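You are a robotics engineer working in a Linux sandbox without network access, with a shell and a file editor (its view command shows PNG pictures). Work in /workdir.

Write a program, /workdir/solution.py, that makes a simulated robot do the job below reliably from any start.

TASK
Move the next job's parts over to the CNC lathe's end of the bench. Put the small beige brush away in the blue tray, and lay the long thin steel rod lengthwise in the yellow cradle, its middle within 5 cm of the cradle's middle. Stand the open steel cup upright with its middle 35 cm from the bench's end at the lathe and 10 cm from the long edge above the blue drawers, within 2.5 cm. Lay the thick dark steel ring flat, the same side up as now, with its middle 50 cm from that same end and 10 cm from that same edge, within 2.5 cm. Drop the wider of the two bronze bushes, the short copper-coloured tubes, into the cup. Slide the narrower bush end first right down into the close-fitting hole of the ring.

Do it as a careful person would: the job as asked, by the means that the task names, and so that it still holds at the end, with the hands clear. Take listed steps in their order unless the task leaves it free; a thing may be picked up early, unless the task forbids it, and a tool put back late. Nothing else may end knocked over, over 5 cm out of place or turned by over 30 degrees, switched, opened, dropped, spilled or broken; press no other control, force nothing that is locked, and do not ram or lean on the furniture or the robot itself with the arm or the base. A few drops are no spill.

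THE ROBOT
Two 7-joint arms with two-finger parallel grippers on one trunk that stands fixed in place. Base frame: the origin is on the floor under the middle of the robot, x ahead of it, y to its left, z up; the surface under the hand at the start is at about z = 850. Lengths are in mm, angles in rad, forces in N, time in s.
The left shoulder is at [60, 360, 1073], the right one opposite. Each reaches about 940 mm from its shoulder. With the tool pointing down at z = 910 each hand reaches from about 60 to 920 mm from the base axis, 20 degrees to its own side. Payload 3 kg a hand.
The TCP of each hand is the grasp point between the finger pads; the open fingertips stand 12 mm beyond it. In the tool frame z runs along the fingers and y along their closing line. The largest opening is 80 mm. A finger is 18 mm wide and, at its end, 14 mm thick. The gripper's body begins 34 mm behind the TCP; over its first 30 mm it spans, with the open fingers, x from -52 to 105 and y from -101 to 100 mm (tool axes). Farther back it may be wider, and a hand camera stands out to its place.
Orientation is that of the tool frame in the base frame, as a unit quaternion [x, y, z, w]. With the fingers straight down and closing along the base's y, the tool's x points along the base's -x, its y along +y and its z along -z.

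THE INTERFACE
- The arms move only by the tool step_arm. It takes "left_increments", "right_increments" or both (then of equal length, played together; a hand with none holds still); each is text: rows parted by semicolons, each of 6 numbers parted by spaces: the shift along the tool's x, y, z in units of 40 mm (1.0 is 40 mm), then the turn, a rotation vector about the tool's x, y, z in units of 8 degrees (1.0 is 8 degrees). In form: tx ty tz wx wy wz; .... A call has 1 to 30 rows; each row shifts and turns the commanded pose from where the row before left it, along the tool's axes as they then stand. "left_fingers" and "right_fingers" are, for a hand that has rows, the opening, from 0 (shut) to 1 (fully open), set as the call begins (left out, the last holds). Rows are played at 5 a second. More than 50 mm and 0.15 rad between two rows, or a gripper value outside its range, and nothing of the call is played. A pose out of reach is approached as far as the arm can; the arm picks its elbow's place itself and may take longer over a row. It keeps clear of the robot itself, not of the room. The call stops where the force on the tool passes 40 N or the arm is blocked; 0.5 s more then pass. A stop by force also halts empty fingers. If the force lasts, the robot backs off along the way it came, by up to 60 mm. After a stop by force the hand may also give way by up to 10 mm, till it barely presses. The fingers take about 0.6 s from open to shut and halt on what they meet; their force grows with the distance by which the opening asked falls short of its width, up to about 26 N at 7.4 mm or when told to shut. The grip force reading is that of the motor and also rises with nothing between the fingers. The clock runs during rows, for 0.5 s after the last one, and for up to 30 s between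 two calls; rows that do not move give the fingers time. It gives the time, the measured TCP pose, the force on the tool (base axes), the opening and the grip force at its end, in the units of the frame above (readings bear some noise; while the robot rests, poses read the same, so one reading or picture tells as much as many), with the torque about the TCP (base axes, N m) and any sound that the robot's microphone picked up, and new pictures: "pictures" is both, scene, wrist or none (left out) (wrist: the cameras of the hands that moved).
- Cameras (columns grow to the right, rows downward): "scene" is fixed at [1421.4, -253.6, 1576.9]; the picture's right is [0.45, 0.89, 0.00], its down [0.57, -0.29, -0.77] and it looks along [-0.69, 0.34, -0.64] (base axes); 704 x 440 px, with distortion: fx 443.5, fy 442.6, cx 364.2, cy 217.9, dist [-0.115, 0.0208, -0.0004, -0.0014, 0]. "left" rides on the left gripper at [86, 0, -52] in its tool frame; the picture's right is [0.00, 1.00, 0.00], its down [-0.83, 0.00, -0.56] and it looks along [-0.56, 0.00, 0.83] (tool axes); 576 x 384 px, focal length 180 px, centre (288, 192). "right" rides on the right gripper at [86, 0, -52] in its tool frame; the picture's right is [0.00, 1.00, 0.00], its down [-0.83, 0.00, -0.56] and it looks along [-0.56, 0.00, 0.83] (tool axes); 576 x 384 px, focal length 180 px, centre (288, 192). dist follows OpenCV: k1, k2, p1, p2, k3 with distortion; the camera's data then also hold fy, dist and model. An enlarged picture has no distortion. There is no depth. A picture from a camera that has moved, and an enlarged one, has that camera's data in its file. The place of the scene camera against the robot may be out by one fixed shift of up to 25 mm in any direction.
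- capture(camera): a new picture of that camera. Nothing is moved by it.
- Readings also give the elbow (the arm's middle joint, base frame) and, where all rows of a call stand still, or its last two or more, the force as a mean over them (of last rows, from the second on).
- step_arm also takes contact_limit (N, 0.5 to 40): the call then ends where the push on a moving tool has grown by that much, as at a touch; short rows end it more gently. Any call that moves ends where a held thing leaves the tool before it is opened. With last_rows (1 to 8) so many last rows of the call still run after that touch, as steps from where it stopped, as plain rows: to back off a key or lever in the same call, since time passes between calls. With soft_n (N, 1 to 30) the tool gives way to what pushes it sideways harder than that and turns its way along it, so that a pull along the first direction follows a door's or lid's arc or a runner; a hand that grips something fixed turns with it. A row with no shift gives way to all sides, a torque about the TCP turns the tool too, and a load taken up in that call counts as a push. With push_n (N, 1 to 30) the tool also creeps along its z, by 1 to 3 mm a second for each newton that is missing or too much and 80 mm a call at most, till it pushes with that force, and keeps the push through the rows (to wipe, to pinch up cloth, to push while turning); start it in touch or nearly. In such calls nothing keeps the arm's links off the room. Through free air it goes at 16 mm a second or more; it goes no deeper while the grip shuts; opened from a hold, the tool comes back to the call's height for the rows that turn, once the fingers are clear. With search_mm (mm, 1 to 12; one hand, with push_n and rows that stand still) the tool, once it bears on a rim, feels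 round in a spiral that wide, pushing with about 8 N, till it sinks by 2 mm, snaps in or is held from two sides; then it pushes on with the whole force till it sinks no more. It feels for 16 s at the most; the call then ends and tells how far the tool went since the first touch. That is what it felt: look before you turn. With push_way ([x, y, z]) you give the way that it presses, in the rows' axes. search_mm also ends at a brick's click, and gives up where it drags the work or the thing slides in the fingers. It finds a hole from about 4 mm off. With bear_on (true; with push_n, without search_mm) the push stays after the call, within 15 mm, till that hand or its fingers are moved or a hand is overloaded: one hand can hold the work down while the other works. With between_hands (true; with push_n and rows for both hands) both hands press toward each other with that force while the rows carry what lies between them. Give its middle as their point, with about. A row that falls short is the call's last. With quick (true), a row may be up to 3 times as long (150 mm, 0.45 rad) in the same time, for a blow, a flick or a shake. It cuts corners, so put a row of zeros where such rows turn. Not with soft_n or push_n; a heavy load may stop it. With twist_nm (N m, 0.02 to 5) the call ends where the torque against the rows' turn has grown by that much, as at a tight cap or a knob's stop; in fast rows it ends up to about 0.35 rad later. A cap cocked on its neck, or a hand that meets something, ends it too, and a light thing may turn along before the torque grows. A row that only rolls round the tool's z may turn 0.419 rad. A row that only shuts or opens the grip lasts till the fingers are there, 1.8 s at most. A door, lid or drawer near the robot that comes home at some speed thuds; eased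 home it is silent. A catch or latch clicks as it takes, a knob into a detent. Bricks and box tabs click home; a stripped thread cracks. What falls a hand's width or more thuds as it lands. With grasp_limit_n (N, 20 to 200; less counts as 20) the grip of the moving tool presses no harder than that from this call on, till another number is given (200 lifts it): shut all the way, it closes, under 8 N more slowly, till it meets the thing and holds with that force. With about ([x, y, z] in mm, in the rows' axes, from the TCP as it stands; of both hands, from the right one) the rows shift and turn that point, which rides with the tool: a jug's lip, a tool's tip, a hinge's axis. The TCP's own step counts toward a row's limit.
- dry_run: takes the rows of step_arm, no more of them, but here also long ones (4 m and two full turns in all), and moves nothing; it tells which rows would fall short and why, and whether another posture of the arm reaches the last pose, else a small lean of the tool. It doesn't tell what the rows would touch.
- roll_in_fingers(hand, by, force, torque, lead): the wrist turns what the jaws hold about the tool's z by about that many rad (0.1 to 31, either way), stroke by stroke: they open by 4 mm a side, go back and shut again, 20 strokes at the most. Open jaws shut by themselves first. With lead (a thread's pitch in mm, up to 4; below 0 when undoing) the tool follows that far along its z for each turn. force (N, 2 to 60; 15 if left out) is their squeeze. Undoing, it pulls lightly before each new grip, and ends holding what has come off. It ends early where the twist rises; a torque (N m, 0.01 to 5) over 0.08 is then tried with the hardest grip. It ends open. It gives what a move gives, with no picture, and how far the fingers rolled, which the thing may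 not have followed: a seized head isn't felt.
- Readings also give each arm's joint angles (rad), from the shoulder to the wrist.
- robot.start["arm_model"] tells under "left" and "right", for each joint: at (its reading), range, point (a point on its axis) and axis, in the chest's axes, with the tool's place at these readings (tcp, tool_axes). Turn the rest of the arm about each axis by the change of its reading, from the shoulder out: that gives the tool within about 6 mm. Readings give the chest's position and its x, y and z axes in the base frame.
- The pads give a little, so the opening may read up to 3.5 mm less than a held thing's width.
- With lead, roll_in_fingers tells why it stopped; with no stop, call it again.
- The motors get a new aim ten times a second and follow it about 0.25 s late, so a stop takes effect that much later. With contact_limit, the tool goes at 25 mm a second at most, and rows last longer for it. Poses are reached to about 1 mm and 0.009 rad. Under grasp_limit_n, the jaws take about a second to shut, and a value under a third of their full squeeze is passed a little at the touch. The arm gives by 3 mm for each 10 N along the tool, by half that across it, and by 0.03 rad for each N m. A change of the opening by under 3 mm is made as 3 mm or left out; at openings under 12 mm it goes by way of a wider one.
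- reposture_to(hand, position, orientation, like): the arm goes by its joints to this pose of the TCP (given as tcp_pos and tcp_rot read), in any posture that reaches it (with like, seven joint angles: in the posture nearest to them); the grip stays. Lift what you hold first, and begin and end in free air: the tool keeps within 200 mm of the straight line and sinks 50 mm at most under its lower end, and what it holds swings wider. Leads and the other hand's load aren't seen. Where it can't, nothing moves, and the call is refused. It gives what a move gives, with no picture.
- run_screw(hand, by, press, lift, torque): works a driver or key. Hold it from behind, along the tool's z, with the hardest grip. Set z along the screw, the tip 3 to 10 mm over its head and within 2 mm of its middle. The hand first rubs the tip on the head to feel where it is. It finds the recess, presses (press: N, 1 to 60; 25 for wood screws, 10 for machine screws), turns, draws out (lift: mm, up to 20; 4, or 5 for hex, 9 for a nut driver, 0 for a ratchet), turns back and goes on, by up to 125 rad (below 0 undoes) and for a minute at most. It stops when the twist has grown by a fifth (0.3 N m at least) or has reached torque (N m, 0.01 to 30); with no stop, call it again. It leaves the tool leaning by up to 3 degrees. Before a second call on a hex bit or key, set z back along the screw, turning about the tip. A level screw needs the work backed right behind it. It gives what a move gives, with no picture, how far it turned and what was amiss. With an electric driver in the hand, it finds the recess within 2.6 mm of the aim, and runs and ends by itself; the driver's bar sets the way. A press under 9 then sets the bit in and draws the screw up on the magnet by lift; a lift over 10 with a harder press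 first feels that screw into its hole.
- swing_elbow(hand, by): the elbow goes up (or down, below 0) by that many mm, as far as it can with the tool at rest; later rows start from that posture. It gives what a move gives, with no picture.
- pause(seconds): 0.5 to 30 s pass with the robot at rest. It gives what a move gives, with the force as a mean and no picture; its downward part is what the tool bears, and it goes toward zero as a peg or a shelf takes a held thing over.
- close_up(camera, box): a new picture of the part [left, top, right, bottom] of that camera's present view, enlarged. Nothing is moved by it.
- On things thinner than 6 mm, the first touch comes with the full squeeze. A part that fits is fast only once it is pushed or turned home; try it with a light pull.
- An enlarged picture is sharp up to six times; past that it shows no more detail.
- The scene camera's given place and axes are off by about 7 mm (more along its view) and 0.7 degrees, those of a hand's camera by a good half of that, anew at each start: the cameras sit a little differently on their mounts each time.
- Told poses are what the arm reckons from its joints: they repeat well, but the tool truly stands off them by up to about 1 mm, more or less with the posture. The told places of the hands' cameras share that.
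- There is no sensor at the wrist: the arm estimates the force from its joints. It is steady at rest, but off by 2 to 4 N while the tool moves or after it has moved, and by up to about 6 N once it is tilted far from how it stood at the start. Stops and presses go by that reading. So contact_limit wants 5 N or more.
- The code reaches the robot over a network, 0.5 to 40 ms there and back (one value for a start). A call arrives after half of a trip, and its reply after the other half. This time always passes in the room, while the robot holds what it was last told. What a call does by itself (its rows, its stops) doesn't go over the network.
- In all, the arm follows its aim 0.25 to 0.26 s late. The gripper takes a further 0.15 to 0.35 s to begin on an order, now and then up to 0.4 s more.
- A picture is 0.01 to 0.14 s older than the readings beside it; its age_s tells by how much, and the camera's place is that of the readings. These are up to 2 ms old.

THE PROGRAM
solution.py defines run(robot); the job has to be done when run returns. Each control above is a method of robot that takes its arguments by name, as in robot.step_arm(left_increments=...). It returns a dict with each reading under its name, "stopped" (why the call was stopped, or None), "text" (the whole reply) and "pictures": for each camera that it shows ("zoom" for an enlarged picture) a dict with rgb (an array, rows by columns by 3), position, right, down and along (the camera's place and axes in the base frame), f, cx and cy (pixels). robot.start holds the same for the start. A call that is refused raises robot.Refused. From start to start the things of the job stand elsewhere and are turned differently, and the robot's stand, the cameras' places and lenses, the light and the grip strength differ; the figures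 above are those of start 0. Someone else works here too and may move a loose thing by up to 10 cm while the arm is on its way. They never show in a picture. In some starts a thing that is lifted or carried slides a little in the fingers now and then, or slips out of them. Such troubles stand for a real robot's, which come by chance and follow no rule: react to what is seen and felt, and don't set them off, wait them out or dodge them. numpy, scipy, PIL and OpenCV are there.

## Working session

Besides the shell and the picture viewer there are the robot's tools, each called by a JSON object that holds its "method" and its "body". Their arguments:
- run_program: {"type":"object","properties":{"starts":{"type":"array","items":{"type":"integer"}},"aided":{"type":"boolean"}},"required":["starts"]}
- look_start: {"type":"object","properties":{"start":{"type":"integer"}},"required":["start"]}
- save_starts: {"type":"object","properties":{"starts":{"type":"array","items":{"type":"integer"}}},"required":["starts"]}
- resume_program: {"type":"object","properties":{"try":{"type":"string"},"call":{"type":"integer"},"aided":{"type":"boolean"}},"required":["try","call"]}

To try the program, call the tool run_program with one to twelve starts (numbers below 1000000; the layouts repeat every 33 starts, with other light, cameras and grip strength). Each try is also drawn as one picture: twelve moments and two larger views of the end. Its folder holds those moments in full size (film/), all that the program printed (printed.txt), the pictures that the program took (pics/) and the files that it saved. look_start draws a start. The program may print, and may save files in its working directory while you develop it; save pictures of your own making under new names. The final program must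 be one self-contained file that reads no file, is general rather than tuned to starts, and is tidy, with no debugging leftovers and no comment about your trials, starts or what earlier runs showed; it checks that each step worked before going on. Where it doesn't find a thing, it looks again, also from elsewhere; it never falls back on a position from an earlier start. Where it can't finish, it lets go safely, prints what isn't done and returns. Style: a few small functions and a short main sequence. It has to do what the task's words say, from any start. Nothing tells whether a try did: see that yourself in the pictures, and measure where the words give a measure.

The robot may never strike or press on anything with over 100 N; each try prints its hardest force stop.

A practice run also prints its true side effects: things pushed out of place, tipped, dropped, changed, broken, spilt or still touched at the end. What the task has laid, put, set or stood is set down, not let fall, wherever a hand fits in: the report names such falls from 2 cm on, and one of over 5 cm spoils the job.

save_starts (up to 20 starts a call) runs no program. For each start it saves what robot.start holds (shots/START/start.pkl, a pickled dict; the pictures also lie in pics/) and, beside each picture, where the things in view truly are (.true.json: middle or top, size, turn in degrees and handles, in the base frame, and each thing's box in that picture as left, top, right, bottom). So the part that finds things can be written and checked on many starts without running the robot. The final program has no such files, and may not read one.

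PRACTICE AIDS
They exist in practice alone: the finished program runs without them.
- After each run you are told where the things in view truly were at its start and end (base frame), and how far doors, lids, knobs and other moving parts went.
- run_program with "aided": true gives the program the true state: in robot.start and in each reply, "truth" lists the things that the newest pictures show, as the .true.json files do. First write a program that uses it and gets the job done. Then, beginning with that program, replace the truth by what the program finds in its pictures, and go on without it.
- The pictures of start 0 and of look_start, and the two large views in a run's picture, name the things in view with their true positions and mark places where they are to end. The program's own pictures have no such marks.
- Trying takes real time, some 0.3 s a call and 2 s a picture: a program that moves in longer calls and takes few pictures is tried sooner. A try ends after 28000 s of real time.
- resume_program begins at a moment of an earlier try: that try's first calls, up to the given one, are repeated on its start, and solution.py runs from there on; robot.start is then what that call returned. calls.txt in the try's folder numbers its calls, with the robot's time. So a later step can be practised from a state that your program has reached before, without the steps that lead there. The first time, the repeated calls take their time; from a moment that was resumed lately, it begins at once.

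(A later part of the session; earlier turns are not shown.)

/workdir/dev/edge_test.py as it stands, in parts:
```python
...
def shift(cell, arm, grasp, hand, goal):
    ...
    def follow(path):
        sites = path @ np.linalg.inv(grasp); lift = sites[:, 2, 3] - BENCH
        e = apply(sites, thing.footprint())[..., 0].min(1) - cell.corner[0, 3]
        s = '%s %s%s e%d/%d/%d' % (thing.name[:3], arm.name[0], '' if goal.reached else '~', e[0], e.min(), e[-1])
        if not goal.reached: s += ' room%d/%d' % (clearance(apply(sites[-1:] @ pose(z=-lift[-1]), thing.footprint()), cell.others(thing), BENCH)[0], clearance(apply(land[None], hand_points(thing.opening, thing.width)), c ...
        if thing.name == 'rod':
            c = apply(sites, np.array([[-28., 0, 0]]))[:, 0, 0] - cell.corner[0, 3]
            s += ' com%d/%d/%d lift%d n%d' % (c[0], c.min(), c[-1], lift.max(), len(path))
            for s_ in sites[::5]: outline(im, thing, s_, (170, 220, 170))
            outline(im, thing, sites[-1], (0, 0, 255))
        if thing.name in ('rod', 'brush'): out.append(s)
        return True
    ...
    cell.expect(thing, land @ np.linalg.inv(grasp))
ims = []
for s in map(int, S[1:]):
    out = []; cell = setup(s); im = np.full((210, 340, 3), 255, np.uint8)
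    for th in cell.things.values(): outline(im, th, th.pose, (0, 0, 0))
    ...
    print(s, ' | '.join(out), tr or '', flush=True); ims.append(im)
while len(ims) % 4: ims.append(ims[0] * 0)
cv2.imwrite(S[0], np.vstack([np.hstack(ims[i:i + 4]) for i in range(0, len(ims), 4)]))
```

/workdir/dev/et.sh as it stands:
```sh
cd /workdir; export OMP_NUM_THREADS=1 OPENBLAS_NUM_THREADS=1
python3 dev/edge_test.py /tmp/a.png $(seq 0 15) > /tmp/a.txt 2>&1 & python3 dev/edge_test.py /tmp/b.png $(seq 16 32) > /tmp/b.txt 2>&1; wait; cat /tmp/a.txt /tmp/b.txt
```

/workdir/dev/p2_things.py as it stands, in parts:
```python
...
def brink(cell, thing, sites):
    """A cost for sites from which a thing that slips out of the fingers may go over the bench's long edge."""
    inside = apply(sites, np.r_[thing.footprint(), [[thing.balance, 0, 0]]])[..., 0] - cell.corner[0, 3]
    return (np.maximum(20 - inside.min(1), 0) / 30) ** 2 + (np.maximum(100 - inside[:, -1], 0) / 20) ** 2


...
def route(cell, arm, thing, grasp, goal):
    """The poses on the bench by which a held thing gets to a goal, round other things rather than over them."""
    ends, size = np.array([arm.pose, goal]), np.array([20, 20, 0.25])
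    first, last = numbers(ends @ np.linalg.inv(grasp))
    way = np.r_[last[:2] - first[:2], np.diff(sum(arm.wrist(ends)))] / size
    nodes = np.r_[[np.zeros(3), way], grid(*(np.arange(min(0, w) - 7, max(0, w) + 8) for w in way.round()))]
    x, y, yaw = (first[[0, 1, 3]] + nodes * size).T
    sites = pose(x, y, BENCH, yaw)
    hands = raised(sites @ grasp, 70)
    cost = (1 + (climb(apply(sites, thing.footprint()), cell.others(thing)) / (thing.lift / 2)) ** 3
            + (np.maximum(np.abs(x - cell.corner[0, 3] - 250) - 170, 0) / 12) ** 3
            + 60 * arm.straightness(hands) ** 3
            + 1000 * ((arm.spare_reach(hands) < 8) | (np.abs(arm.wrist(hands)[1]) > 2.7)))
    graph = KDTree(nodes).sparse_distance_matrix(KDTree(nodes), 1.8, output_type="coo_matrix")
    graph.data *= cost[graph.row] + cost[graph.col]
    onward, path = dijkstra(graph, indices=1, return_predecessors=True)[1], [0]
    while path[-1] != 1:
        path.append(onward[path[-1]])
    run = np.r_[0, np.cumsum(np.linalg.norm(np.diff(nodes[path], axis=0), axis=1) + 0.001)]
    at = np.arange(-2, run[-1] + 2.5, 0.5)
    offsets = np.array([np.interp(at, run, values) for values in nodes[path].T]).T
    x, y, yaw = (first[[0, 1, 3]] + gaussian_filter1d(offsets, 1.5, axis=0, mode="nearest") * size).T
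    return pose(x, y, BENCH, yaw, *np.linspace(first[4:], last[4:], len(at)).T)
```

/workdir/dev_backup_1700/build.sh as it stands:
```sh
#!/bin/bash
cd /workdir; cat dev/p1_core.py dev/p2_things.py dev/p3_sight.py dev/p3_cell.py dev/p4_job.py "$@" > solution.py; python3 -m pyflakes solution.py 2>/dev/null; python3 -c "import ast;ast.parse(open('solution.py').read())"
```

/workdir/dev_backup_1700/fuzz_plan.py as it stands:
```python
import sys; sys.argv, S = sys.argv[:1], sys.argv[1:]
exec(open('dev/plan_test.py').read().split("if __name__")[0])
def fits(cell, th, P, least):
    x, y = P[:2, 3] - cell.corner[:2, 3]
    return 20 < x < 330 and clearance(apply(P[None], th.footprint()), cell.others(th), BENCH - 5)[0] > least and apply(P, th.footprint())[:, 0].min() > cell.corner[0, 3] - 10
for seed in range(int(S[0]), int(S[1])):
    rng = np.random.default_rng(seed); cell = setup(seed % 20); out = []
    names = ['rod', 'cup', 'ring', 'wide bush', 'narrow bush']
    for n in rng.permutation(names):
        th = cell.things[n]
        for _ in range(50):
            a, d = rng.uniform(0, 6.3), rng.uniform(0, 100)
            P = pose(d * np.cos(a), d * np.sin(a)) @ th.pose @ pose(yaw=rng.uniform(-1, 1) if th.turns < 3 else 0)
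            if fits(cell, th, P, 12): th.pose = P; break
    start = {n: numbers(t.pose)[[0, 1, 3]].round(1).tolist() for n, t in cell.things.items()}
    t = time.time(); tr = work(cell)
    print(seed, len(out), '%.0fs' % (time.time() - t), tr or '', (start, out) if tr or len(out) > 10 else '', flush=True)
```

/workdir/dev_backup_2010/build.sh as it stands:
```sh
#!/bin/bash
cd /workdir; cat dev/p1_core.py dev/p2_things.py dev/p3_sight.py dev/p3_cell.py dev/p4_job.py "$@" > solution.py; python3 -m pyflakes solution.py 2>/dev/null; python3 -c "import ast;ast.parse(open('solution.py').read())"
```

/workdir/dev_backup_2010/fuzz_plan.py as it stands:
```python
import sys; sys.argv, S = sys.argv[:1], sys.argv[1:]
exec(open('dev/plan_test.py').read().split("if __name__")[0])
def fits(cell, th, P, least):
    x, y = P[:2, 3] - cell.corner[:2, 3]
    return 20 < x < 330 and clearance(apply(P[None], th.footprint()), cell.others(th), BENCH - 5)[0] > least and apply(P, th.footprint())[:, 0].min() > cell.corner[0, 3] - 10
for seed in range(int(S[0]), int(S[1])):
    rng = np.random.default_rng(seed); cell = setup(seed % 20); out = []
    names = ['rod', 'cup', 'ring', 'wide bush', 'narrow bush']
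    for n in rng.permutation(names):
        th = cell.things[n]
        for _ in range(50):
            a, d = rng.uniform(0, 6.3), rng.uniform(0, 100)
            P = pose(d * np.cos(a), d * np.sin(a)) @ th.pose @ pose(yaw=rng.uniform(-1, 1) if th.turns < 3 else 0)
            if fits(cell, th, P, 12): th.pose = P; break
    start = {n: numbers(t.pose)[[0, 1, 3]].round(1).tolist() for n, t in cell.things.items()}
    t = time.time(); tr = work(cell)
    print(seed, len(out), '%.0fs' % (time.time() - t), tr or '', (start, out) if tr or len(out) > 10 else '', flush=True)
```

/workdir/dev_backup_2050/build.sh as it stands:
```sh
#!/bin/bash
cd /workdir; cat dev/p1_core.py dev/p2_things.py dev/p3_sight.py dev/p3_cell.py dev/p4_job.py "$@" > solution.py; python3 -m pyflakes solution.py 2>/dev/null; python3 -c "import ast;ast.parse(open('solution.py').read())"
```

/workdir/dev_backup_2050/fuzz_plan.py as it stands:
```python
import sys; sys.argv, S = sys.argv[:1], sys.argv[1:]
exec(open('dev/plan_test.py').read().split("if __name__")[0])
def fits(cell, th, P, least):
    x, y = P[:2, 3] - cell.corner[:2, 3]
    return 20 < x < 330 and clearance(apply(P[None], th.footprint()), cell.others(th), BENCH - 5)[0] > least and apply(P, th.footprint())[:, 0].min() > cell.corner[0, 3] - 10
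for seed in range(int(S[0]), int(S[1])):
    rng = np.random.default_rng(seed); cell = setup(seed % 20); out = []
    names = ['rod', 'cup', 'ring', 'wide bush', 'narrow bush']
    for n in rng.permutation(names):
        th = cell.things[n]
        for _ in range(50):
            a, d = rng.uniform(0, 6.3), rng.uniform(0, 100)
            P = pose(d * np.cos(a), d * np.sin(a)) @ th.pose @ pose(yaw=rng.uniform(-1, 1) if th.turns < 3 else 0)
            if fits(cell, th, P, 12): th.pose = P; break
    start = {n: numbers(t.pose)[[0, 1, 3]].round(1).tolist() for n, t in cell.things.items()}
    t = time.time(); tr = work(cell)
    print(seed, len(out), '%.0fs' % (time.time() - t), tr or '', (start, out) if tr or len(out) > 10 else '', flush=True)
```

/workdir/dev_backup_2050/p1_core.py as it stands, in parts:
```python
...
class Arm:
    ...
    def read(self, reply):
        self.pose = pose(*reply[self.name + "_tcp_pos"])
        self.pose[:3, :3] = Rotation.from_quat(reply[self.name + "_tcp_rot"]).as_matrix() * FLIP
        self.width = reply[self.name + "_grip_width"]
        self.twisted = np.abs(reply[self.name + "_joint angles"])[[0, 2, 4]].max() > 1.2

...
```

```bash
cd /workdir; sed -i 's/outline(im, thing, sites\[-1\], (0, 0, 255))/outline(im, thing, sites[-1], (0, 0, 255)); REL.append(sites[-1])/; s/^ims = \[\]/ims = []; REL = []/; s/    print(s, . | ..join(out), tr or .., flush=True); ims.append(im)/    [outline(im, rod, p, (0, 0, 255)) for p in REL]; REL.clear(); print(s, " | ".join(out), tr or "", flush=True); ims.append(im)/' dev/edge_test.py; sed -i 's/\* \.3/* .45/g; s/(210, 340, 3)/(290, 510, 3)/; s/len(ims) % 4/len(ims) % 3/; s/ims\[i:i + 4\]/ims[i:i + 3]/; s/len(ims), 4)/len(ims), 3)/' dev/edge_test.py; python3 dev/edge_test.py /tmp/a.png 0 9 14 17 19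 23 26 27 32
```

```text
0 bru r~ e220/22/23 room22/22 | bru l e23/22/315 | rod l~ e74/-62/-62 room20/18 com196/69/69 lift107 n103 | rod r e-62/-62/260 com69/69/269 lift114 n47 
9 bru r~ e220/19/19 room32/21 | bru l e19/19/380 | rod l~ e-10/-60/2 room23/23 com83/57/57 lift93 n56 | rod r e2/-21/259 com57/57/268 lift93 n60 
14 bru r~ e220/18/43 room36/19 | bru l e43/43/320 | rod l~ e-34/-34/-12 room37/23 com72/56/56 lift78 n61 | rod r e-12/-12/258 com56/56/268 lift100 n59 
17 bru r~ e220/37/111 room32/19 | bru l e112/23/290 | rod l~ e-38/-38/102 room13/17 com73/73/142 lift80 n52 | rod r e102/102/259 com142/142/268 lift90 n55 
19 bru r~ e220/41/122 room32/14 | bru l e122/122/288 | rod l~ e44/-3/40 room15/10 com164/108/162 lift82 n86 | rod r e40/-6/258 com162/75/268 lift111 n70 
23 bru r~ e220/22/22 room34/24 | bru l e22/22/281 | rod l~ e-53/-53/2 room19/19 com62/57/57 lift93 n52 | rod r e2/2/259 com57/57/268 lift93 n67 
26 bru l e220/217/364 | rod l~ e12/12/17 room33/23 com135/135/149 lift66 n51 | rod r e17/-32/258 com149/62/268 lift102 n75 
27 bru l e220/97/330 | rod l~ e-31/-31/42 room12/19 com74/74/82 lift80 n65 | rod r e42/42/259 com82/82/268 lift104 n67 
32 bru r~ e220/37/50 room37/22 | bru l e50/20/289 | rod l~ e-9/-9/22 room32/19 com110/62/62 lift75 n91 | rod r e22/10/259 com62/62/268 lift90 n58 
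```

View /tmp/a.png

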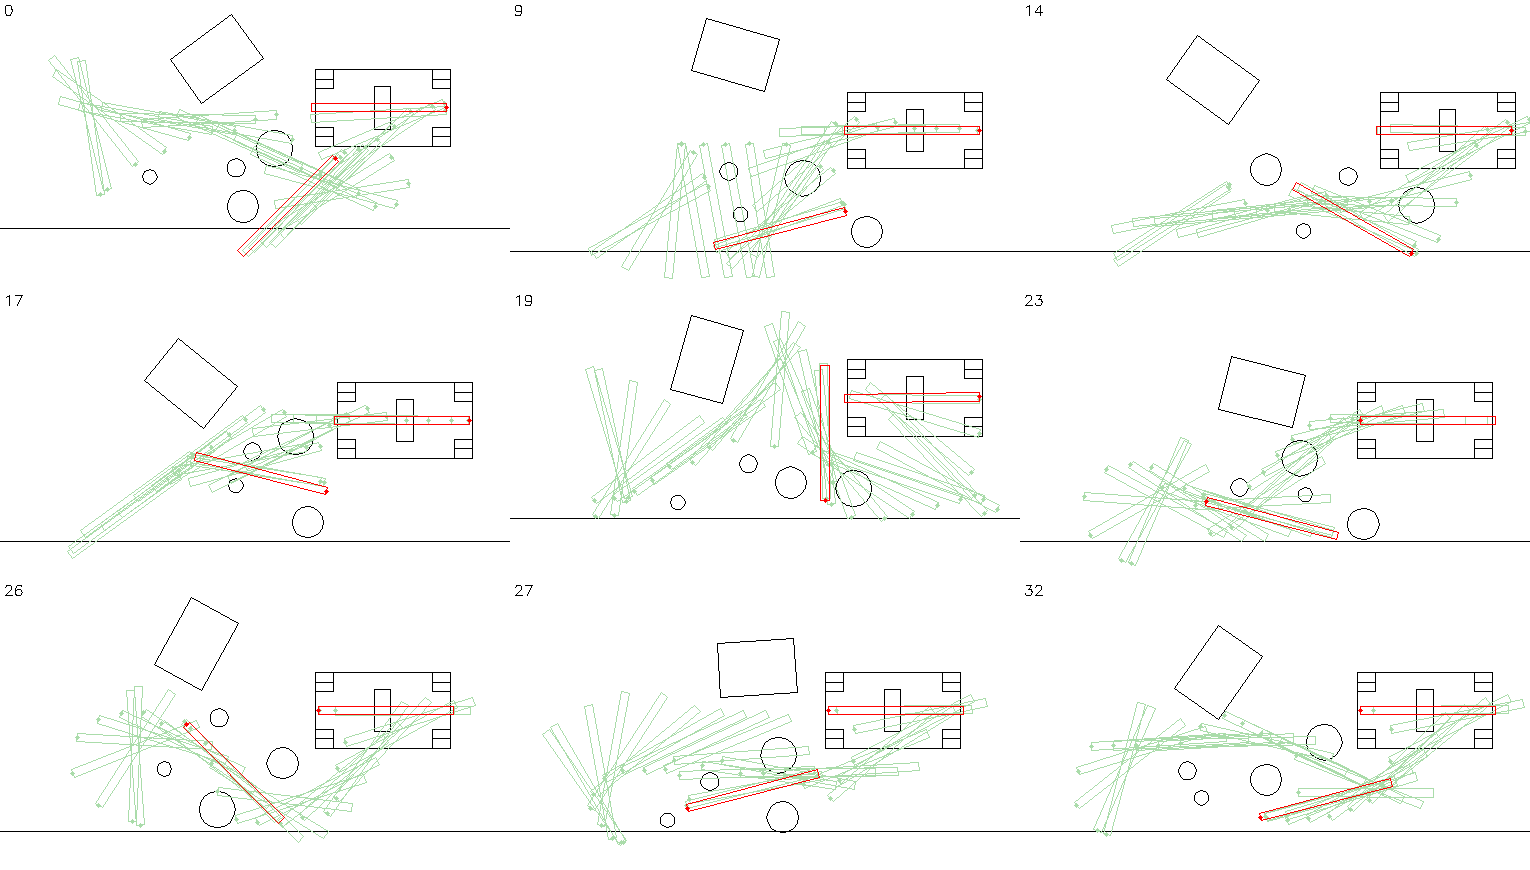

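```bash
cd /workdir; sed -i 's|return (np.maximum(20 - inside.min(1), 0) / 30) \*\* 2 + (np.maximum(100 - inside\[:, -1\], 0) / 20) \*\* 2|return (np.maximum(20 - inside.min(1), 0) / 55) ** 2 + (np.maximum(95 - inside[:, -1], 0) / 20) ** 2|' dev/p2_things.py; grep -n "inside.min" dev/p2_things.py; bash dev/et.sh
```

```text
197:    return (np.maximum(20 - inside.min(1), 0) / 55) ** 2 + (np.maximum(95 - inside[:, -1], 0) / 20) ** 2
0 bru r~ e220/22/23 room22/22 | bru l e23/22/315 | rod l~ e74/-62/-62 room20/18 com196/69/69 lift107 n103 | rod r e-62/-62/260 com69/69/269 lift114 n47 
1 bru r e220/217/256 | rod l~ e75/75/102 room21/18 com172/145/157 lift72 n38 | rod r e102/102/259 com157/157/268 lift88 n52 
2 bru r~ e220/49/52 room43/21 | bru l e52/34/367 | rod l~ e-61/-61/-12 room30/18 com116/54/83 lift77 n68 | rod r e-12/-12/258 com84/84/267 lift107 n49 
3 bru r~ e220/43/43 room60/27 | bru l e43/43/334 | rod l~ e173/-48/-42 room35/20 com218/89/89 lift70 n44 | rod r e-42/-52/260 com89/89/269 lift115 n65 
4 bru r~ e220/-2/102 room33/16 | bru l e102/42/244 | rod l~ e-51/-51/7 room32/27 com57/57/75 lift75 n24 | rod r e7/7/258 com76/76/268 lift88 n60 
5 bru r~ e220/39/39 room46/22 | bru l e39/39/285 | rod l~ e97/17/17 room46/23 com218/110/110 lift77 n62 | rod r e17/17/258 com110/110/268 lift88 n61 
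6 bru l e220/97/316 | rod l~ e61/-37/-37 room26/31 com166/82/82 lift80 n46 | rod r e-37/-43/258 com82/68/267 lift107 n100 
7 bru r~ e220/119/119 room23/14 | bru l e119/119/349 | rod r e18/18/258 com33/33/268 lift90 n72 
8 bru r~ e220/77/131 room41/17 | bru l e132/125/355 | rod r e-26/-26/258 com48/48/267 lift90 n72 
9 bru r~ e220/19/19 room32/21 | bru l e19/19/380 | rod l~ e-10/-60/-32 room32/18 com83/64/64 lift80 n56 | rod r e-32/-32/258 com64/64/268 lift97 n57 
10 bru r~ e220/103/103 room52/23 | bru l e103/103/351 | rod l~ e54/35/35 room55/26 com216/185/194 lift50 n55 | rod r e35/35/258 com194/168/268 lift91 n64 
11 bru r~ e220/37/39 room57/21 | bru l e39/39/358 | rod l~ e36/-17/-17 room42/26 com214/157/157 lift59 n69 | rod r e-17/-20/258 com157/122/267 lift107 n63 
12 bru r~ e220/70/70 room40/22 | bru l e70/70/279 | rod l~ e118/62/80 room37/20 com217/90/90 lift62 n45 | rod r e81/45/259 com90/90/268 lift90 n56 
13 bru r~ e220/39/111 room41/23 | bru l e112/112/309 | rod l~ e52/-39/-39 room33/33 com102/102/138 lift45 n45 | rod r e-40/-56/258 com138/69/268 lift89 n92 
14 bru r~ e220/18/43 room36/19 | bru l e43/43/320 | rod l~ e-34/-34/-12 room37/23 com72/56/56 lift78 n61 | rod r e-12/-12/258 com56/56/268 lift100 n59 
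15 bru r~ e220/50/50 room44/22 | bru l e50/50/285 | rod l~ e174/-22/-22 room43/23 com183/109/109 lift68 n37 | rod r e-22/-22/258 com109/109/268 lift88 n73 
16 bru r~ e220/38/71 room60/21 | bru l e72/72/372 | rod r e-24/-24/258 com25/25/268 lift88 n88 
17 bru r~ e220/37/111 room32/19 | bru l e112/23/290 | rod l~ e-38/-38/-12 room39/10 com73/73/84 lift80 n44 | rod r e-12/-12/258 com84/84/268 lift97 n55 
18 bru r~ e220/50/50 room46/21 | bru l e50/50/295 | rod l~ e146/-24/-24 room50/20 com160/85/85 lift55 n32 | rod r e-24/-24/260 com85/85/269 lift116 n52 
19 bru r~ e220/41/122 room32/14 | bru l e122/122/288 | rod l~ e44/-32/-32 room43/13 com164/64/64 lift60 n56 | rod r e-32/-43/258 com64/64/268 lift106 n94 
20 bru r e220/100/273 | rod l~ e174/83/87 room21/11 com183/177/183 lift98 n48 | rod r e87/-18/258 com184/63/268 lift100 n62 
21 bru r~ e220/37/59 room60/24 | bru l e59/59/335 | rod l~ e15/-17/-17 room42/26 com192/157/157 lift76 n71 | rod r e-17/-20/258 com157/122/267 lift107 n66 
22 bru r~ e220/-22/19 room33/18 | bru l e19/19/283 | rod l~ e153/-70/-64 room39/23 com174/94/94 lift72 n77 | rod r e-64/-64/258 com94/94/268 lift100 n72 
23 bru r~ e220/22/22 room34/24 | bru l e22/22/281 | rod l~ e-53/-53/2 room19/19 com62/57/57 lift93 n52 | rod r e2/2/259 com57/57/268 lift93 n67 
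24 bru r~ e220/37/50 room51/23 | bru l e50/50/335 | rod l~ e20/-22/-22 room45/23 com198/109/109 lift63 n63 | rod r e-22/-22/258 com109/109/268 lift103 n66 
25 bru r~ e220/42/42 room43/20 | bru l e42/42/337 | rod l~ e203/35/42 room42/18 com221/157/162 lift80 n39 | rod r e42/-2/258 com162/112/267 lift89 n76 
26 bru l e220/217/364 | rod l~ e12/-64/-64 room34/19 com135/45/45 lift74 n70 | rod r e-64/-64/258 com45/45/268 lift90 n85 
27 bru l e220/97/330 | rod l~ e-31/-31/42 room12/19 com74/74/82 lift80 n65 | rod r e42/42/259 com82/82/268 lift104 n67 
28 bru r e220/100/288 | rod r e-57/-57/258 com65/62/268 lift88 n84 
29 bru r~ e220/37/39 room35/24 | bru l e39/39/325 | rod l~ e174/-24/-24 room35/23 com183/85/85 lift70 n44 | rod r e-24/-25/258 com85/65/268 lift105 n79 
30 bru l e220/217/371 | rod l~ e161/-22/-22 room48/23 com181/70/70 lift77 n55 | rod r e-22/-22/258 com70/70/268 lift105 n65 
31 bru r~ e220/37/59 room44/21 | bru l e59/59/336 | rod r e-5/-5/258 com39/39/268 lift88 n83 
32 bru r~ e220/37/50 room37/22 | bru l e50/20/289 | rod l~ e-9/-24/-24 room26/23 com110/85/85 lift91 n81 | rod r e-24/-24/258 com85/85/268 lift107 n62 
```

```bash
cd /workdir; python3 - <<'EOF'
p='dev/p2_things.py'; s=open(p).read()
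s=s.replace("return (np.maximum(20 - inside.min(1), 0) / 55) ** 2 + (np.maximum(95 - inside[:, -1], 0) / 20) ** 2",
"return (np.maximum(20 - inside.min(1), 0) / 50) ** 2 + (np.maximum(95 - inside[:, -1], 0) / 18) ** 3")
s=s.replace("""            + (np.maximum(np.abs(x - cell.corner[0, 3] - 250) - 170, 0) / 12) ** 3
""","""            + brink(cell, thing, sites) + (np.maximum(x - cell.corner[0, 3] - 420, 0) / 12) ** 3
""")
open(p,'w').write(s)
EOF
diff dev_backup_2050/p2_things.py dev/p2_things.py; bash dev/et.sh
```

```text
10a11
>     balance: float = 0.0            # where along its x its weight bears
88c89
<         Thing("rod", [(0, 0, 150, 9, 0, 16)], turns=1, width=17, opening=40, lift=45,
---
>         Thing("rod", [(0, 0, 150, 9, 0, 16)], turns=1, balance=-28, width=17, opening=40, lift=45,
192a194,199
> def brink(cell, thing, sites):
>     """A cost for sites from which a thing that slips out of the fingers may go over the bench's long edge."""
>     inside = apply(sites, np.r_[thing.footprint(), [[thing.balance, 0, 0]]])[..., 0] - cell.corner[0, 3]
>     return (np.maximum(20 - inside.min(1), 0) / 50) ** 2 + (np.maximum(95 - inside[:, -1], 0) / 18) ** 3
> 
> 
200c207,208
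<     sites, costs = with_room(thing, sites, costs + squeeze(820 - far, 0, 60), cell.others(thing), 8, 45)
---
>     costs += squeeze(820 - far, 0, 60) + brink(cell, thing, sites)
>     sites, costs = with_room(thing, sites, costs, cell.others(thing), 8, 45)
290c298
<             + (np.maximum(np.abs(x - cell.corner[0, 3] - 250) - 170, 0) / 12) ** 3
---
>             + brink(cell, thing, sites) + (np.maximum(x - cell.corner[0, 3] - 420, 0) / 12) ** 3
0 bru r~ e220/22/23 room22/22 | bru l e23/23/315 | rod l~ e74/-69/-62 room20/18 com196/66/69 lift101 n103 | rod r e-62/-62/260 com69/69/269 lift115 n47 
1 bru r e220/217/256 | rod l~ e75/75/102 room21/18 com172/145/157 lift72 n38 | rod r e102/102/259 com157/157/268 lift88 n52 
2 bru r~ e220/49/52 room43/21 | bru l e52/34/367 | rod l~ e-61/-61/-12 room30/18 com116/79/83 lift80 n66 | rod r e-12/-12/258 com84/84/267 lift107 n49 
3 bru r~ e220/-44/43 room60/27 | bru l e43/43/334 | rod l~ e173/-42/-42 room35/20 com218/89/89 lift70 n43 | rod r e-42/-44/260 com89/89/269 lift115 n65 
4 bru r~ e220/-2/102 room33/16 | bru l e102/42/244 | rod l~ e-51/-51/7 room32/27 com57/57/76 lift75 n27 | rod r e7/7/258 com76/76/268 lift88 n60 
5 bru r~ e220/-20/39 room46/22 | bru l e39/39/285 | rod l~ e97/17/17 room46/23 com218/110/110 lift77 n62 | rod r e17/17/258 com110/110/268 lift88 n61 
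6 bru l e220/97/316 | rod l~ e61/-37/-37 room26/31 com166/82/82 lift80 n46 | rod r e-37/-37/258 com82/78/267 lift107 n103 
7 bru r~ e220/119/119 room23/14 | bru l e119/119/349 | rod r e18/18/258 com33/33/268 lift90 n70 
8 bru r~ e220/77/131 room41/17 | bru l e132/125/355 | rod r e-26/-26/258 com48/48/267 lift90 n72 
9 bru r~ e220/29/39 room29/22 | bru l e39/39/380 | rod l~ e-10/-37/-37 room33/13 com83/82/82 lift77 n61 | rod r e-37/-37/258 com82/82/268 lift107 n56 
10 bru r~ e220/-6/103 room52/23 | bru l e103/103/351 | rod l~ e54/35/35 room55/26 com216/185/194 lift50 n55 | rod r e35/35/258 com194/168/268 lift91 n64 
11 bru r~ e220/37/39 room57/21 | bru l e39/39/358 | rod l~ e36/-17/-17 room42/26 com214/157/157 lift59 n69 | rod r e-17/-17/258 com157/122/267 lift107 n64 
12 bru r~ e220/70/70 room40/22 | bru l e70/70/279 | rod l~ e118/62/80 room37/20 com217/90/90 lift62 n45 | rod r e81/45/259 com90/90/268 lift90 n56 
13 bru r~ e220/76/111 room41/23 | bru l e112/112/309 | rod l~ e52/-40/-40 room33/33 com102/102/138 lift57 n46 | rod r e-40/-40/258 com138/76/268 lift94 n93 
14 bru r~ e220/18/43 room36/19 | bru l e43/43/320 | rod l~ e-34/-34/-19 room20/21 com72/72/102 lift80 n73 | rod r e-20/-20/258 com102/102/268 lift107 n54 
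15 bru r~ e220/-14/50 room44/22 | bru l e50/50/285 | rod l~ e174/-22/-22 room43/23 com183/109/109 lift67 n37 | rod r e-22/-22/258 com109/109/268 lift88 n73 
16 bru r~ e220/40/71 room60/21 | bru l e72/72/372 | rod r e-24/-24/258 com25/25/268 lift88 n88 
17 bru r~ e220/39/111 room32/19 | bru l e112/24/290 | rod l~ e-38/-38/-12 room39/10 com73/73/84 lift82 n46 | rod r e-12/-12/258 com84/84/268 lift97 n55 
18 bru r~ e220/50/50 room46/21 | bru l e50/50/295 | rod l~ e146/-24/-24 room50/20 com160/85/85 lift55 n32 | rod r e-24/-24/260 com85/85/269 lift116 n52 
19 bru r~ e220/41/122 room32/14 | bru l e122/122/288 | rod l~ e44/11/40 room15/10 com164/112/162 lift83 n87 | rod r e40/13/258 com162/95/268 lift111 n70 
20 bru r e220/100/273 | rod l~ e174/83/87 room21/11 com183/177/183 lift98 n48 | rod r e87/14/258 com184/100/268 lift99 n59 
21 bru r~ e220/37/59 room60/24 | bru l e59/59/335 | rod l~ e15/-4/-4 room55/26 com192/154/154 lift76 n66 | rod r e-4/-4/258 com154/121/268 lift90 n66 
22 bru r~ e220/-22/19 room33/18 | bru l e19/19/283 | rod l~ e153/-64/-64 room39/23 com174/94/94 lift78 n73 | rod r e-64/-64/258 com94/94/268 lift100 n70 
23 bru r~ e220/22/22 room34/24 | bru l e22/22/281 | rod l~ e-53/-53/-4 room20/13 com62/62/105 lift80 n40 | rod r e-4/-4/258 com105/105/268 lift90 n64 
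24 bru r~ e220/37/50 room51/23 | bru l e50/50/335 | rod l~ e20/-2/-2 room45/29 com198/90/90 lift71 n61 | rod r e-2/-2/258 com90/90/268 lift90 n64 
25 bru r~ e220/42/42 room43/20 | bru l e42/42/337 | rod l~ e203/35/42 room42/18 com221/157/162 lift80 n39 | rod r e42/-2/258 com162/112/267 lift89 n76 
26 bru l e220/217/364 | rod l~ e12/12/17 room33/23 com135/135/149 lift66 n51 | rod r e17/-10/258 com149/71/268 lift102 n74 
27 bru l e220/97/330 | rod l~ e-31/-31/42 room12/19 com74/74/82 lift80 n67 | rod r e42/42/259 com82/82/268 lift104 n67 
28 bru r e220/100/288 | rod r e-57/-57/258 com65/65/268 lift88 n70 
29 bru r~ e220/39/39 room35/24 | bru l e39/39/325 | rod l~ e174/-24/-24 room35/23 com183/85/85 lift70 n43 | rod r e-24/-25/258 com85/71/268 lift105 n74 
30 bru l e220/217/371 | rod l~ e161/-14/-12 room34/22 com181/84/84 lift77 n73 | rod r e-12/-16/258 com84/84/268 lift107 n57 
31 bru r~ e220/37/59 room44/21 | bru l e59/59/336 | rod r e-5/-5/258 com39/39/268 lift88 n80 
32 bru r~ e220/39/50 room37/22 | bru l e50/50/289 | rod l~ e-9/-24/-24 room26/23 com110/85/85 lift91 n81 | rod r e-24/-24/258 com85/85/268 lift107 n62 
```

```bash
cd /workdir; sed -i 's|(np.maximum(95 - inside\[:, -1\], 0) / 18) \*\* 3|(np.maximum(85 - inside[:, -1], 0) / 12) ** 3|' dev/p2_things.py; grep -n "inside.min" dev/p2_things.py; bash dev/et.sh
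```

```text
197:    return (np.maximum(20 - inside.min(1), 0) / 50) ** 2 + (np.maximum(85 - inside[:, -1], 0) / 12) ** 3
0 bru r~ e220/22/23 room22/22 | bru l e23/23/315 | rod l~ e74/-69/-62 room20/18 com196/66/69 lift101 n102 | rod r e-62/-62/260 com69/69/269 lift115 n47 
1 bru r e220/217/256 | rod l~ e75/75/102 room21/18 com172/145/157 lift72 n38 | rod r e102/102/259 com157/157/268 lift88 n52 
2 bru r~ e220/49/52 room43/21 | bru l e52/35/367 | rod l~ e-61/-61/-12 room30/18 com116/79/83 lift80 n66 | rod r e-12/-12/258 com84/84/267 lift107 n49 
3 bru r~ e220/43/43 room60/27 | bru l e43/43/334 | rod l~ e173/-42/-42 room35/20 com218/89/89 lift70 n43 | rod r e-42/-44/260 com89/89/269 lift115 n65 
4 bru r~ e220/102/102 room33/16 | bru l e102/42/244 | rod l~ e-51/-51/7 room32/27 com57/57/76 lift75 n26 | rod r e7/7/258 com76/76/268 lift88 n60 
5 bru r~ e220/39/39 room46/22 | bru l e39/39/285 | rod l~ e97/17/17 room46/23 com218/110/110 lift77 n62 | rod r e17/17/258 com110/110/268 lift88 n61 
6 bru l e220/97/316 | rod l~ e61/-37/-37 room26/31 com166/82/82 lift80 n46 | rod r e-37/-37/258 com82/78/267 lift107 n103 
7 bru r~ e220/119/119 room23/14 | bru l e119/119/349 | rod r e18/18/258 com33/33/268 lift90 n70 
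8 bru r~ e220/77/131 room41/17 | bru l e132/125/355 | rod r e-26/-26/258 com48/48/267 lift90 n72 
9 bru r~ e220/19/19 room32/21 | bru l e19/19/380 | rod l~ e-10/-37/-37 room33/13 com83/82/82 lift77 n61 | rod r e-37/-37/258 com82/82/268 lift107 n56 
10 bru r~ e220/103/103 room52/23 | bru l e103/103/351 | rod l~ e54/35/35 room55/26 com216/185/194 lift50 n55 | rod r e35/35/258 com194/168/268 lift91 n64 
11 bru r~ e220/37/39 room57/21 | bru l e39/39/358 | rod l~ e36/-17/-17 room42/26 com214/157/157 lift59 n69 | rod r e-17/-17/258 com157/122/267 lift107 n64 
12 bru r~ e220/70/70 room40/22 | bru l e70/70/279 | rod l~ e118/6/7 room46/18 com217/76/76 lift48 n48 | rod r e7/7/258 com76/76/268 lift90 n64 
13 bru r~ e220/39/111 room41/23 | bru l e112/112/309 | rod l~ e52/-40/-40 room33/33 com102/102/138 lift57 n46 | rod r e-40/-40/258 com138/76/268 lift94 n93 
14 bru r~ e220/18/43 room36/19 | bru l e43/43/320 | rod l~ e-34/-34/-22 room26/23 com72/70/70 lift88 n64 | rod r e-22/-22/258 com70/70/268 lift102 n61 
15 bru r~ e220/50/50 room44/22 | bru l e50/50/285 | rod l~ e174/-22/-22 room43/23 com183/109/109 lift67 n37 | rod r e-22/-22/258 com109/109/268 lift88 n73 
16 bru r~ e220/38/71 room60/21 | bru l e72/72/372 | rod r e-24/-24/258 com25/25/268 lift88 n88 
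17 bru r~ e220/37/111 room32/19 | bru l e112/24/290 | rod l~ e-38/-38/-12 room39/10 com73/73/84 lift80 n46 | rod r e-12/-12/258 com84/84/268 lift97 n55 
18 bru r~ e220/50/50 room46/21 | bru l e50/50/295 | rod l~ e146/-24/-24 room50/20 com160/85/85 lift55 n32 | rod r e-24/-24/260 com85/85/269 lift116 n52 
19 bru r~ e220/41/122 room32/14 | bru l e122/122/288 | rod l~ e44/11/40 room15/10 com164/112/162 lift83 n87 | rod r e40/13/258 com162/81/268 lift111 n69 
20 bru r e220/100/273 | rod l~ e174/83/87 room21/11 com183/177/183 lift98 n48 | rod r e87/14/258 com184/100/268 lift99 n59 
21 bru r~ e220/37/39 room60/25 | bru l e39/39/335 | rod l~ e15/-4/-4 room55/26 com192/154/154 lift76 n66 | rod r e-4/-4/258 com154/121/268 lift90 n66 
22 bru r~ e220/-22/19 room33/18 | bru l e19/19/283 | rod l~ e153/-64/-64 room39/23 com174/94/94 lift78 n73 | rod r e-64/-64/258 com94/94/268 lift100 n70 
23 bru r~ e220/22/22 room34/24 | bru l e22/22/281 | rod l~ e-53/-53/-4 room20/13 com62/62/105 lift80 n40 | rod r e-4/-4/258 com105/105/268 lift90 n64 
24 bru r~ e220/37/50 room51/23 | bru l e50/50/335 | rod l~ e20/-2/-2 room45/29 com198/90/90 lift71 n61 | rod r e-2/-2/258 com90/90/268 lift90 n64 
25 bru r~ e220/42/42 room43/20 | bru l e42/42/337 | rod l~ e203/35/42 room42/18 com221/157/162 lift80 n39 | rod r e42/-2/258 com162/112/267 lift89 n76 
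26 bru l e220/217/364 | rod l~ e12/12/17 room33/23 com135/135/149 lift66 n51 | rod r e17/-10/258 com149/71/268 lift102 n74 
27 bru l e220/97/330 | rod l~ e-31/-31/42 room12/19 com74/74/82 lift80 n66 | rod r e42/42/259 com82/82/268 lift104 n67 
28 bru r e220/100/288 | rod r e-57/-57/258 com65/65/268 lift88 n70 
29 bru r~ e220/37/39 room35/24 | bru l e39/39/325 | rod l~ e174/-24/-24 room35/23 com183/85/85 lift70 n43 | rod r e-24/-25/258 com85/71/268 lift105 n78 
30 bru l e220/217/371 | rod l~ e161/-14/-12 room34/22 com181/84/84 lift77 n73 | rod r e-12/-16/258 com84/84/268 lift107 n57 
31 bru r~ e220/37/59 room44/21 | bru l e59/59/336 | rod r e-5/-5/258 com39/39/268 lift88 n80 
32 bru r~ e220/37/50 room37/22 | bru l e50/27/289 | rod l~ e-9/-24/-24 room26/23 com110/85/85 lift91 n81 | rod r e-24/-24/258 com85/85/268 lift107 n62 
```

```bash
cd /workdir; export OMP_NUM_THREADS=1 OPENBLAS_NUM_THREADS=1; (python3 dev/plan_test.py $(seq 0 32) > /tmp/p.txt 2>&1 & python3 dev/fuzz_plan.py 0 80 > /tmp/f.txt 2>&1; wait); cut -c1-260 /tmp/p.txt; cut -c1-200 /tmp/f.txt | awk '{ if (NF>3) print; else n[$2]++ } END { for (k in n) print k, "moves:", n[k] }'
```

```text
0 bru r l12 c19/22 r52/143|bru l l29 c47/5 r179/34|rod l l14 c54/18 r133/91|rod r l9 c22/20 r100/39|cup r l0 c39/37 r41/174|rin l l0 c29/21 r61/78|wid l l0 c60/27 r134/134|wid r l0 c23/60 r72/169|nar l l0 c60/29 r179/69 dip 0.0 [] 3s
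1 bru r l22 c14/10 r152/23|rod l l0 c60/18 r172/124|rod r l0 c18/25 r51/71|cup r l0 c39/29 r181/241|rin r l0 c25/42 r253/210|wid r l0 c29/60 r43/236|nar r l0 c60/37 r105/205 dip 0.0 [] 3s
2 bru r l0 c24/21 r59/141|bru l l29 c19/17 r235/20|rod l l14 c18/18 r174/102|rod r l0 c19/25 r155/63|cup r l0 c60/37 r247/233|rin l l0 c29/21 r89/91|wid r l0 c56/60 r34/228|nar l l0 c60/27 r264/79 dip 0.0 [] 3s
3 bru r l12 c19/27 r51/78|bru l l29 c19/4 r197/25|rod l l0 c18/20 r76/151|rod r l9 c20/36 r49/40|cup r l0 c53/37 r142/184|rin l l0 c33/21 r49/50|wid l l0 c29/34 r185/115|wid r l0 c25/60 r94/180|nar l l0 c60/29 r234/40 dip 0.0 [] 3s
4 bru r l12 c19/16 r100/49|bru l l0 c24/13 r156/55|rod l l0 c60/27 r286/252|rod r l14 c18/24 r26/65|cup r l0 c27/37 r187/233|rin l l0 c27/21 r47/91|wid r l0 c28/60 r103/228|nar r l0 c60/37 r92/186 dip 0.0 [] 3s
5 bru r l0 c24/22 r68/113|bru l l22 c27/14 r214/36|rod l l0 c41/23 r121/169|rod r l0 c23/25 r84/71|cup r l0 c53/53 r224/241|rin r l0 c23/42 r84/210|wid l l0 c37/39 r143/130|wid r l0 c23/60 r130/235|nar l l0 c60/27 r198/46 dip 0.0 [] 3s
6 bru l l38 c9/9 r26/77|rod l l0 c60/31 r170/235|rod r l0 c31/25 r34/53|cup r l0 c59/37 r171/222|rin r l0 c21/42 r45/165|wid l l8 c36/60 r167/39|nar l l0 c60/29 r315/110 dip 0.0 [] 2s
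7 bru r l22 c29/14 r104/45|bru l l21 c25/10 r61/41|rod r l0 c13/25 r31/63|cup r l0 c40/37 r182/233|rin l l0 c29/21 r89/91|wid r l8 c28/60 r44/258|nar r l0 c50/37 r100/186 dip 0.0 [] 1s
8 bru r l0 c24/17 r46/68|bru l l29 c19/9 r160/40|rod r l14 c8/20 r40/71|cup r l0 c60/37 r189/233|rin l l0 c38/21 r63/91|wid l l0 c29/29 r182/141|wid r l0 c27/60 r120/228|nar l l0 c60/27 r197/79 dip 0.0 [] 2s
9 bru r l0 c24/21 r59/103|bru l l29 c33/9 r274/14|rod l l0 c60/13 r261/208|rod r l0 c13/25 r85/63|cup r l0 c60/37 r235/233|rin r l0 c44/42 r72/189|wid l l0 c41/29 r151/141|wid r l0 c27/60 r120/228|nar l l0 c60/27 r237/79 dip 0.0 [] 3s
10 bru r l0 c24/23 r55/84|bru l l29 c21/10 r51/40|rod l l0 c60/26 r125/74|rod r l0 c26/40 r41/65|cup r l0 c22/53 r188/241|rin r l0 c25/42 r133/210|wid r l0 c26/60 r34/235|nar r l0 c60/37 r78/205 dip 0.0 [] 2s
11 bru r l0 c24/21 r72/149|bru l l29 c23/12 r199/24|rod l l0 c60/26 r128/106|rod r l0 c26/40 r74/55|cup r l0 c34/28 r77/233|rin l l0 c28/20 r91/76|wid l l0 c29/29 r160/141|wid r l0 c27/60 r120/228|nar r l0 c60/37 r49/186 dip 0.0 [] 4s
12 bru r l0 c24/22 r46/48|bru l l12 c23/10 r176/36|rod l l0 c36/18 r127/189|rod r l0 c18/25 r127/63|cup r l0 c42/37 r200/233|rin r l0 c23/42 r57/189|wid l l0 c60/29 r265/141|wid r l0 c27/60 r120/228|nar r l0 c60/37 r98/186 dip 0.0 [] 3s
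13 bru r l0 c24/23 r68/44|bru l l29 c29/9 r201/38|rod l l0 c60/33 r239/174|rod r l14 c25/24 r49/72|cup r l0 c27/53 r164/241|rin r l0 c57/42 r238/210|wid r l0 c31/60 r91/236|nar r l0 c60/37 r142/205 dip 0.0 [] 2s
14 bru r l0 c24/19 r81/160|bru l l22 c18/14 r159/38|rod l l0 c60/23 r271/141|rod r l0 c23/25 r185/71|cup r l15 c35/30 r38/262|rin r l0 c30/42 r227/210|wid r l0 c30/60 r97/236|nar r l0 c60/37 r142/205 dip 0.0 [] 2s
15 bru r l0 c24/22 r68/136|bru l l12 c27/11 r157/38|rod l l0 c18/23 r152/141|rod r l0 c23/40 r120/65|cup r l0 c22/53 r181/241|rin r l0 c27/42 r44/211|wid r l0 c29/60 r67/236|nar r l0 c60/37 r41/205 dip 0.0 [] 3s
16 bru r l0 c24/21 r68/100|bru l l38 c19/8 r238/19|rod r l14 c18/20 r56/75|cup r l0 c60/53 r211/241|rin l l0 c30/21 r74/59|wid l l0 c41/39 r104/130|wid r l0 c23/60 r130/235|nar l l0 c60/27 r213/46 dip 0.0 [] 3s
17 bru r l0 c24/19 r46/61|bru l l11 c16/15 r169/41|rod l l0 c60/10 r270/208|rod r l0 c10/25 r82/63|cup r l0 c60/37 r177/233|rin l l0 c26/20 r59/75|wid r l15 c19/60 r32/272|nar l l0 c60/27 r193/79 dip 0.0 [] 2s
18 bru r l12 c19/21 r51/64|bru l l22 c22/19 r60/30|rod l l14 c18/20 r113/166|rod r l9 c29/20 r73/49|cup r l0 c60/37 r159/184|rin l l15 c17/24 r38/98|wid l l0 c29/29 r202/97|wid r l0 c27/60 r77/180|nar l l0 c60/29 r253/40 dip 0.0 [] 2s
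19 bru r l12 c19/14 r64/84|bru l l21 c9/10 r110/35|rod l l14 c60/10 r168/84|rod r l14 c10/17 r85/39|cup r l0 c43/37 r71/184|rin r l0 c59/42 r157/144|wid r l15 c60/60 r34/232|nar l l0 c60/29 r257/40 dip 0.0 [] 2s
20 bru r l22 c14/7 r152/16|cup l l0 c57/43 r240/225|rod l l0 c14/11 r152/49|rod r l0 c11/40 r84/65|cup r l0 c25/53 r34/241|rin r l0 c28/25 r123/217|wid r l0 c34/60 r28/236|nar r l0 c35/37 r172/205 dip 0.0 [] 3s
21 bru r l0 c24/25 r59/136|bru l l29 c30/12 r199/30|rod l l0 c60/26 r151/127|rod r l0 c26/40 r53/54|cup r l8 c38/31 r38/262|rin r l0 c20/42 r237/189|wid l l0 c50/29 r140/141|wid r l0 c27/60 r120/228|nar r l0 c60/37 r93/186 dip 0.0 [] 3s
22 bru r l0 c24/18 r59/40|bru l l0 c24/12 r277/35|rod l l0 c60/23 r154/231|rod r l14 c18/24 r53/55|cup r l0 c26/37 r152/222|rin r l0 c60/42 r95/165|wid l l8 c28/60 r249/39|nar l l0 c60/29 r323/109 dip 0.0 [] 3s
23 bru r l0 c24/24 r72/86|bru l l12 c27/23 r281/44|rod l l0 c60/13 r280/200|rod r l0 c13/25 r46/63|cup r l0 c60/37 r224/233|rin l l0 c30/21 r105/91|wid r l15 c54/60 r46/272|nar r l0 c39/37 r99/186 dip 0.0 [] 2s
24 bru r l0 c24/23 r59/113|bru l l21 c24/10 r169/41|rod l l0 c60/29 r136/187|rod r l0 c29/25 r100/63|cup r l0 c60/37 r211/233|rin l l0 c49/21 r71/91|wid l l0 c29/29 r208/141|wid r l0 c27/60 r120/228|nar l l0 c60/27 r271/79 dip 0.0 [] 3s
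25 bru r l0 c19/20 r84/133|bru l l29 c15/10 r50/38|rod l l0 c13/18 r118/108|rod r l0 c18/25 r61/64|cup r l0 c44/37 r239/233|rin r l0 c35/42 r144/189|wid l l0 c40/29 r215/141|wid r l0 c27/60 r120/228|nar r l0 c60/37 r55/186 dip 0.0 [] 4s
26 bru l l38 c9/9 r25/36|rod l l0 c4/23 r208/174|rod r l14 c18/24 r25/54|cup r l0 c30/37 r56/221|rin l l0 c21/21 r276/120|wid l l8 c36/60 r106/39|nar l l0 c60/29 r206/110 dip 0.0 [] 2s
27 bru l l38 c9/9 r15/32|rod l l0 c60/19 r248/235|rod r l0 c17/40 r34/41|cup r l0 c49/37 r136/221|rin l l0 c29/21 r128/120|wid l l8 c26/60 r247/39|nar l l0 c60/29 r320/110 dip 0.0 [] 2s
28 bru r l21 c14/7 r159/24|rod r l0 c23/25 r63/76|cup r l0 c55/53 r239/244|rin r l0 c24/35 r124/221|wid r l0 c29/60 r58/239|nar r l0 c60/29 r34/221 dip 0.0 [] 2s
29 bru r l0 c24/24 r47/62|bru l l21 c24/14 r157/30|rod l l0 c13/23 r161/218|rod r l0 c23/25 r61/52|cup r l0 c53/37 r153/221|rin l l0 c34/21 r94/120|wid l l8 c35/60 r119/39|nar l l0 c60/29 r228/109 dip 0.0 [] 2s
30 bru l l38 c9/8 r25/33|rod l l0 c41/22 r151/226|rod r l0 c22/40 r49/40|cup r l0 c57/37 r176/221|rin l l0 c29/21 r125/120|wid l l8 c28/60 r227/39|nar l l0 c60/29 r279/109 dip 0.0 [] 2s
31 bru r l0 c24/21 r68/85|bru l l22 c30/10 r214/37|rod r l14 c8/20 r32/75|cup r l0 c60/53 r235/241|rin r l0 c28/42 r54/210|wid l l0 c47/39 r64/130|wid r l0 c23/60 r130/236|nar l l0 c60/27 r210/46 dip 0.0 [] 2s
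32 bru r l0 c24/22 r59/136|bru l l12 c24/11 r195/44|rod l l0 c33/23 r222/175|rod r l0 c23/25 r125/63|cup r l0 c44/37 r35/233|rin r l0 c25/42 r56/189|wid l l0 c29/29 r210/141|wid r l0 c27/60 r120/228|nar l l0 c60/27 r267/79 dip 0.0 [] 3s
7 moves: 8
8 moves: 40
9 moves: 30
10 moves: 2
```

```bash
cd /workdir; dev/build.sh; awk 'length>120' solution.py | wc -l; diff dev/final_candidate3.py solution.py; cp solution.py dev/final_candidate4.py
```

```text
0
199a200
>     balance: float = 0.0            # where along its x its weight bears
277c278
<         Thing("rod", [(0, 0, 150, 9, 0, 16)], turns=1, width=17, opening=40, lift=45,
---
>         Thing("rod", [(0, 0, 150, 9, 0, 16)], turns=1, balance=-28, width=17, opening=40, lift=45,
381a383,388
> def brink(cell, thing, sites):
>     """A cost for sites from which a thing that slips out of the fingers may go over the bench's long edge."""
>     inside = apply(sites, np.r_[thing.footprint(), [[thing.balance, 0, 0]]])[..., 0] - cell.corner[0, 3]
>     return (np.maximum(20 - inside.min(1), 0) / 50) ** 2 + (np.maximum(85 - inside[:, -1], 0) / 12) ** 3
> 
> 
389c396,397
<     sites, costs = with_room(thing, sites, costs + squeeze(820 - far, 0, 60), cell.others(thing), 8, 45)
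---
>     costs += squeeze(820 - far, 0, 60) + brink(cell, thing, sites)
>     sites, costs = with_room(thing, sites, costs, cell.others(thing), 8, 45)
479c487
<             + (np.maximum(np.abs(x - cell.corner[0, 3] - 250) - 170, 0) / 12) ** 3
---
>             + brink(cell, thing, sites) + (np.maximum(x - cell.corner[0, 3] - 420, 0) / 12) ** 3
```

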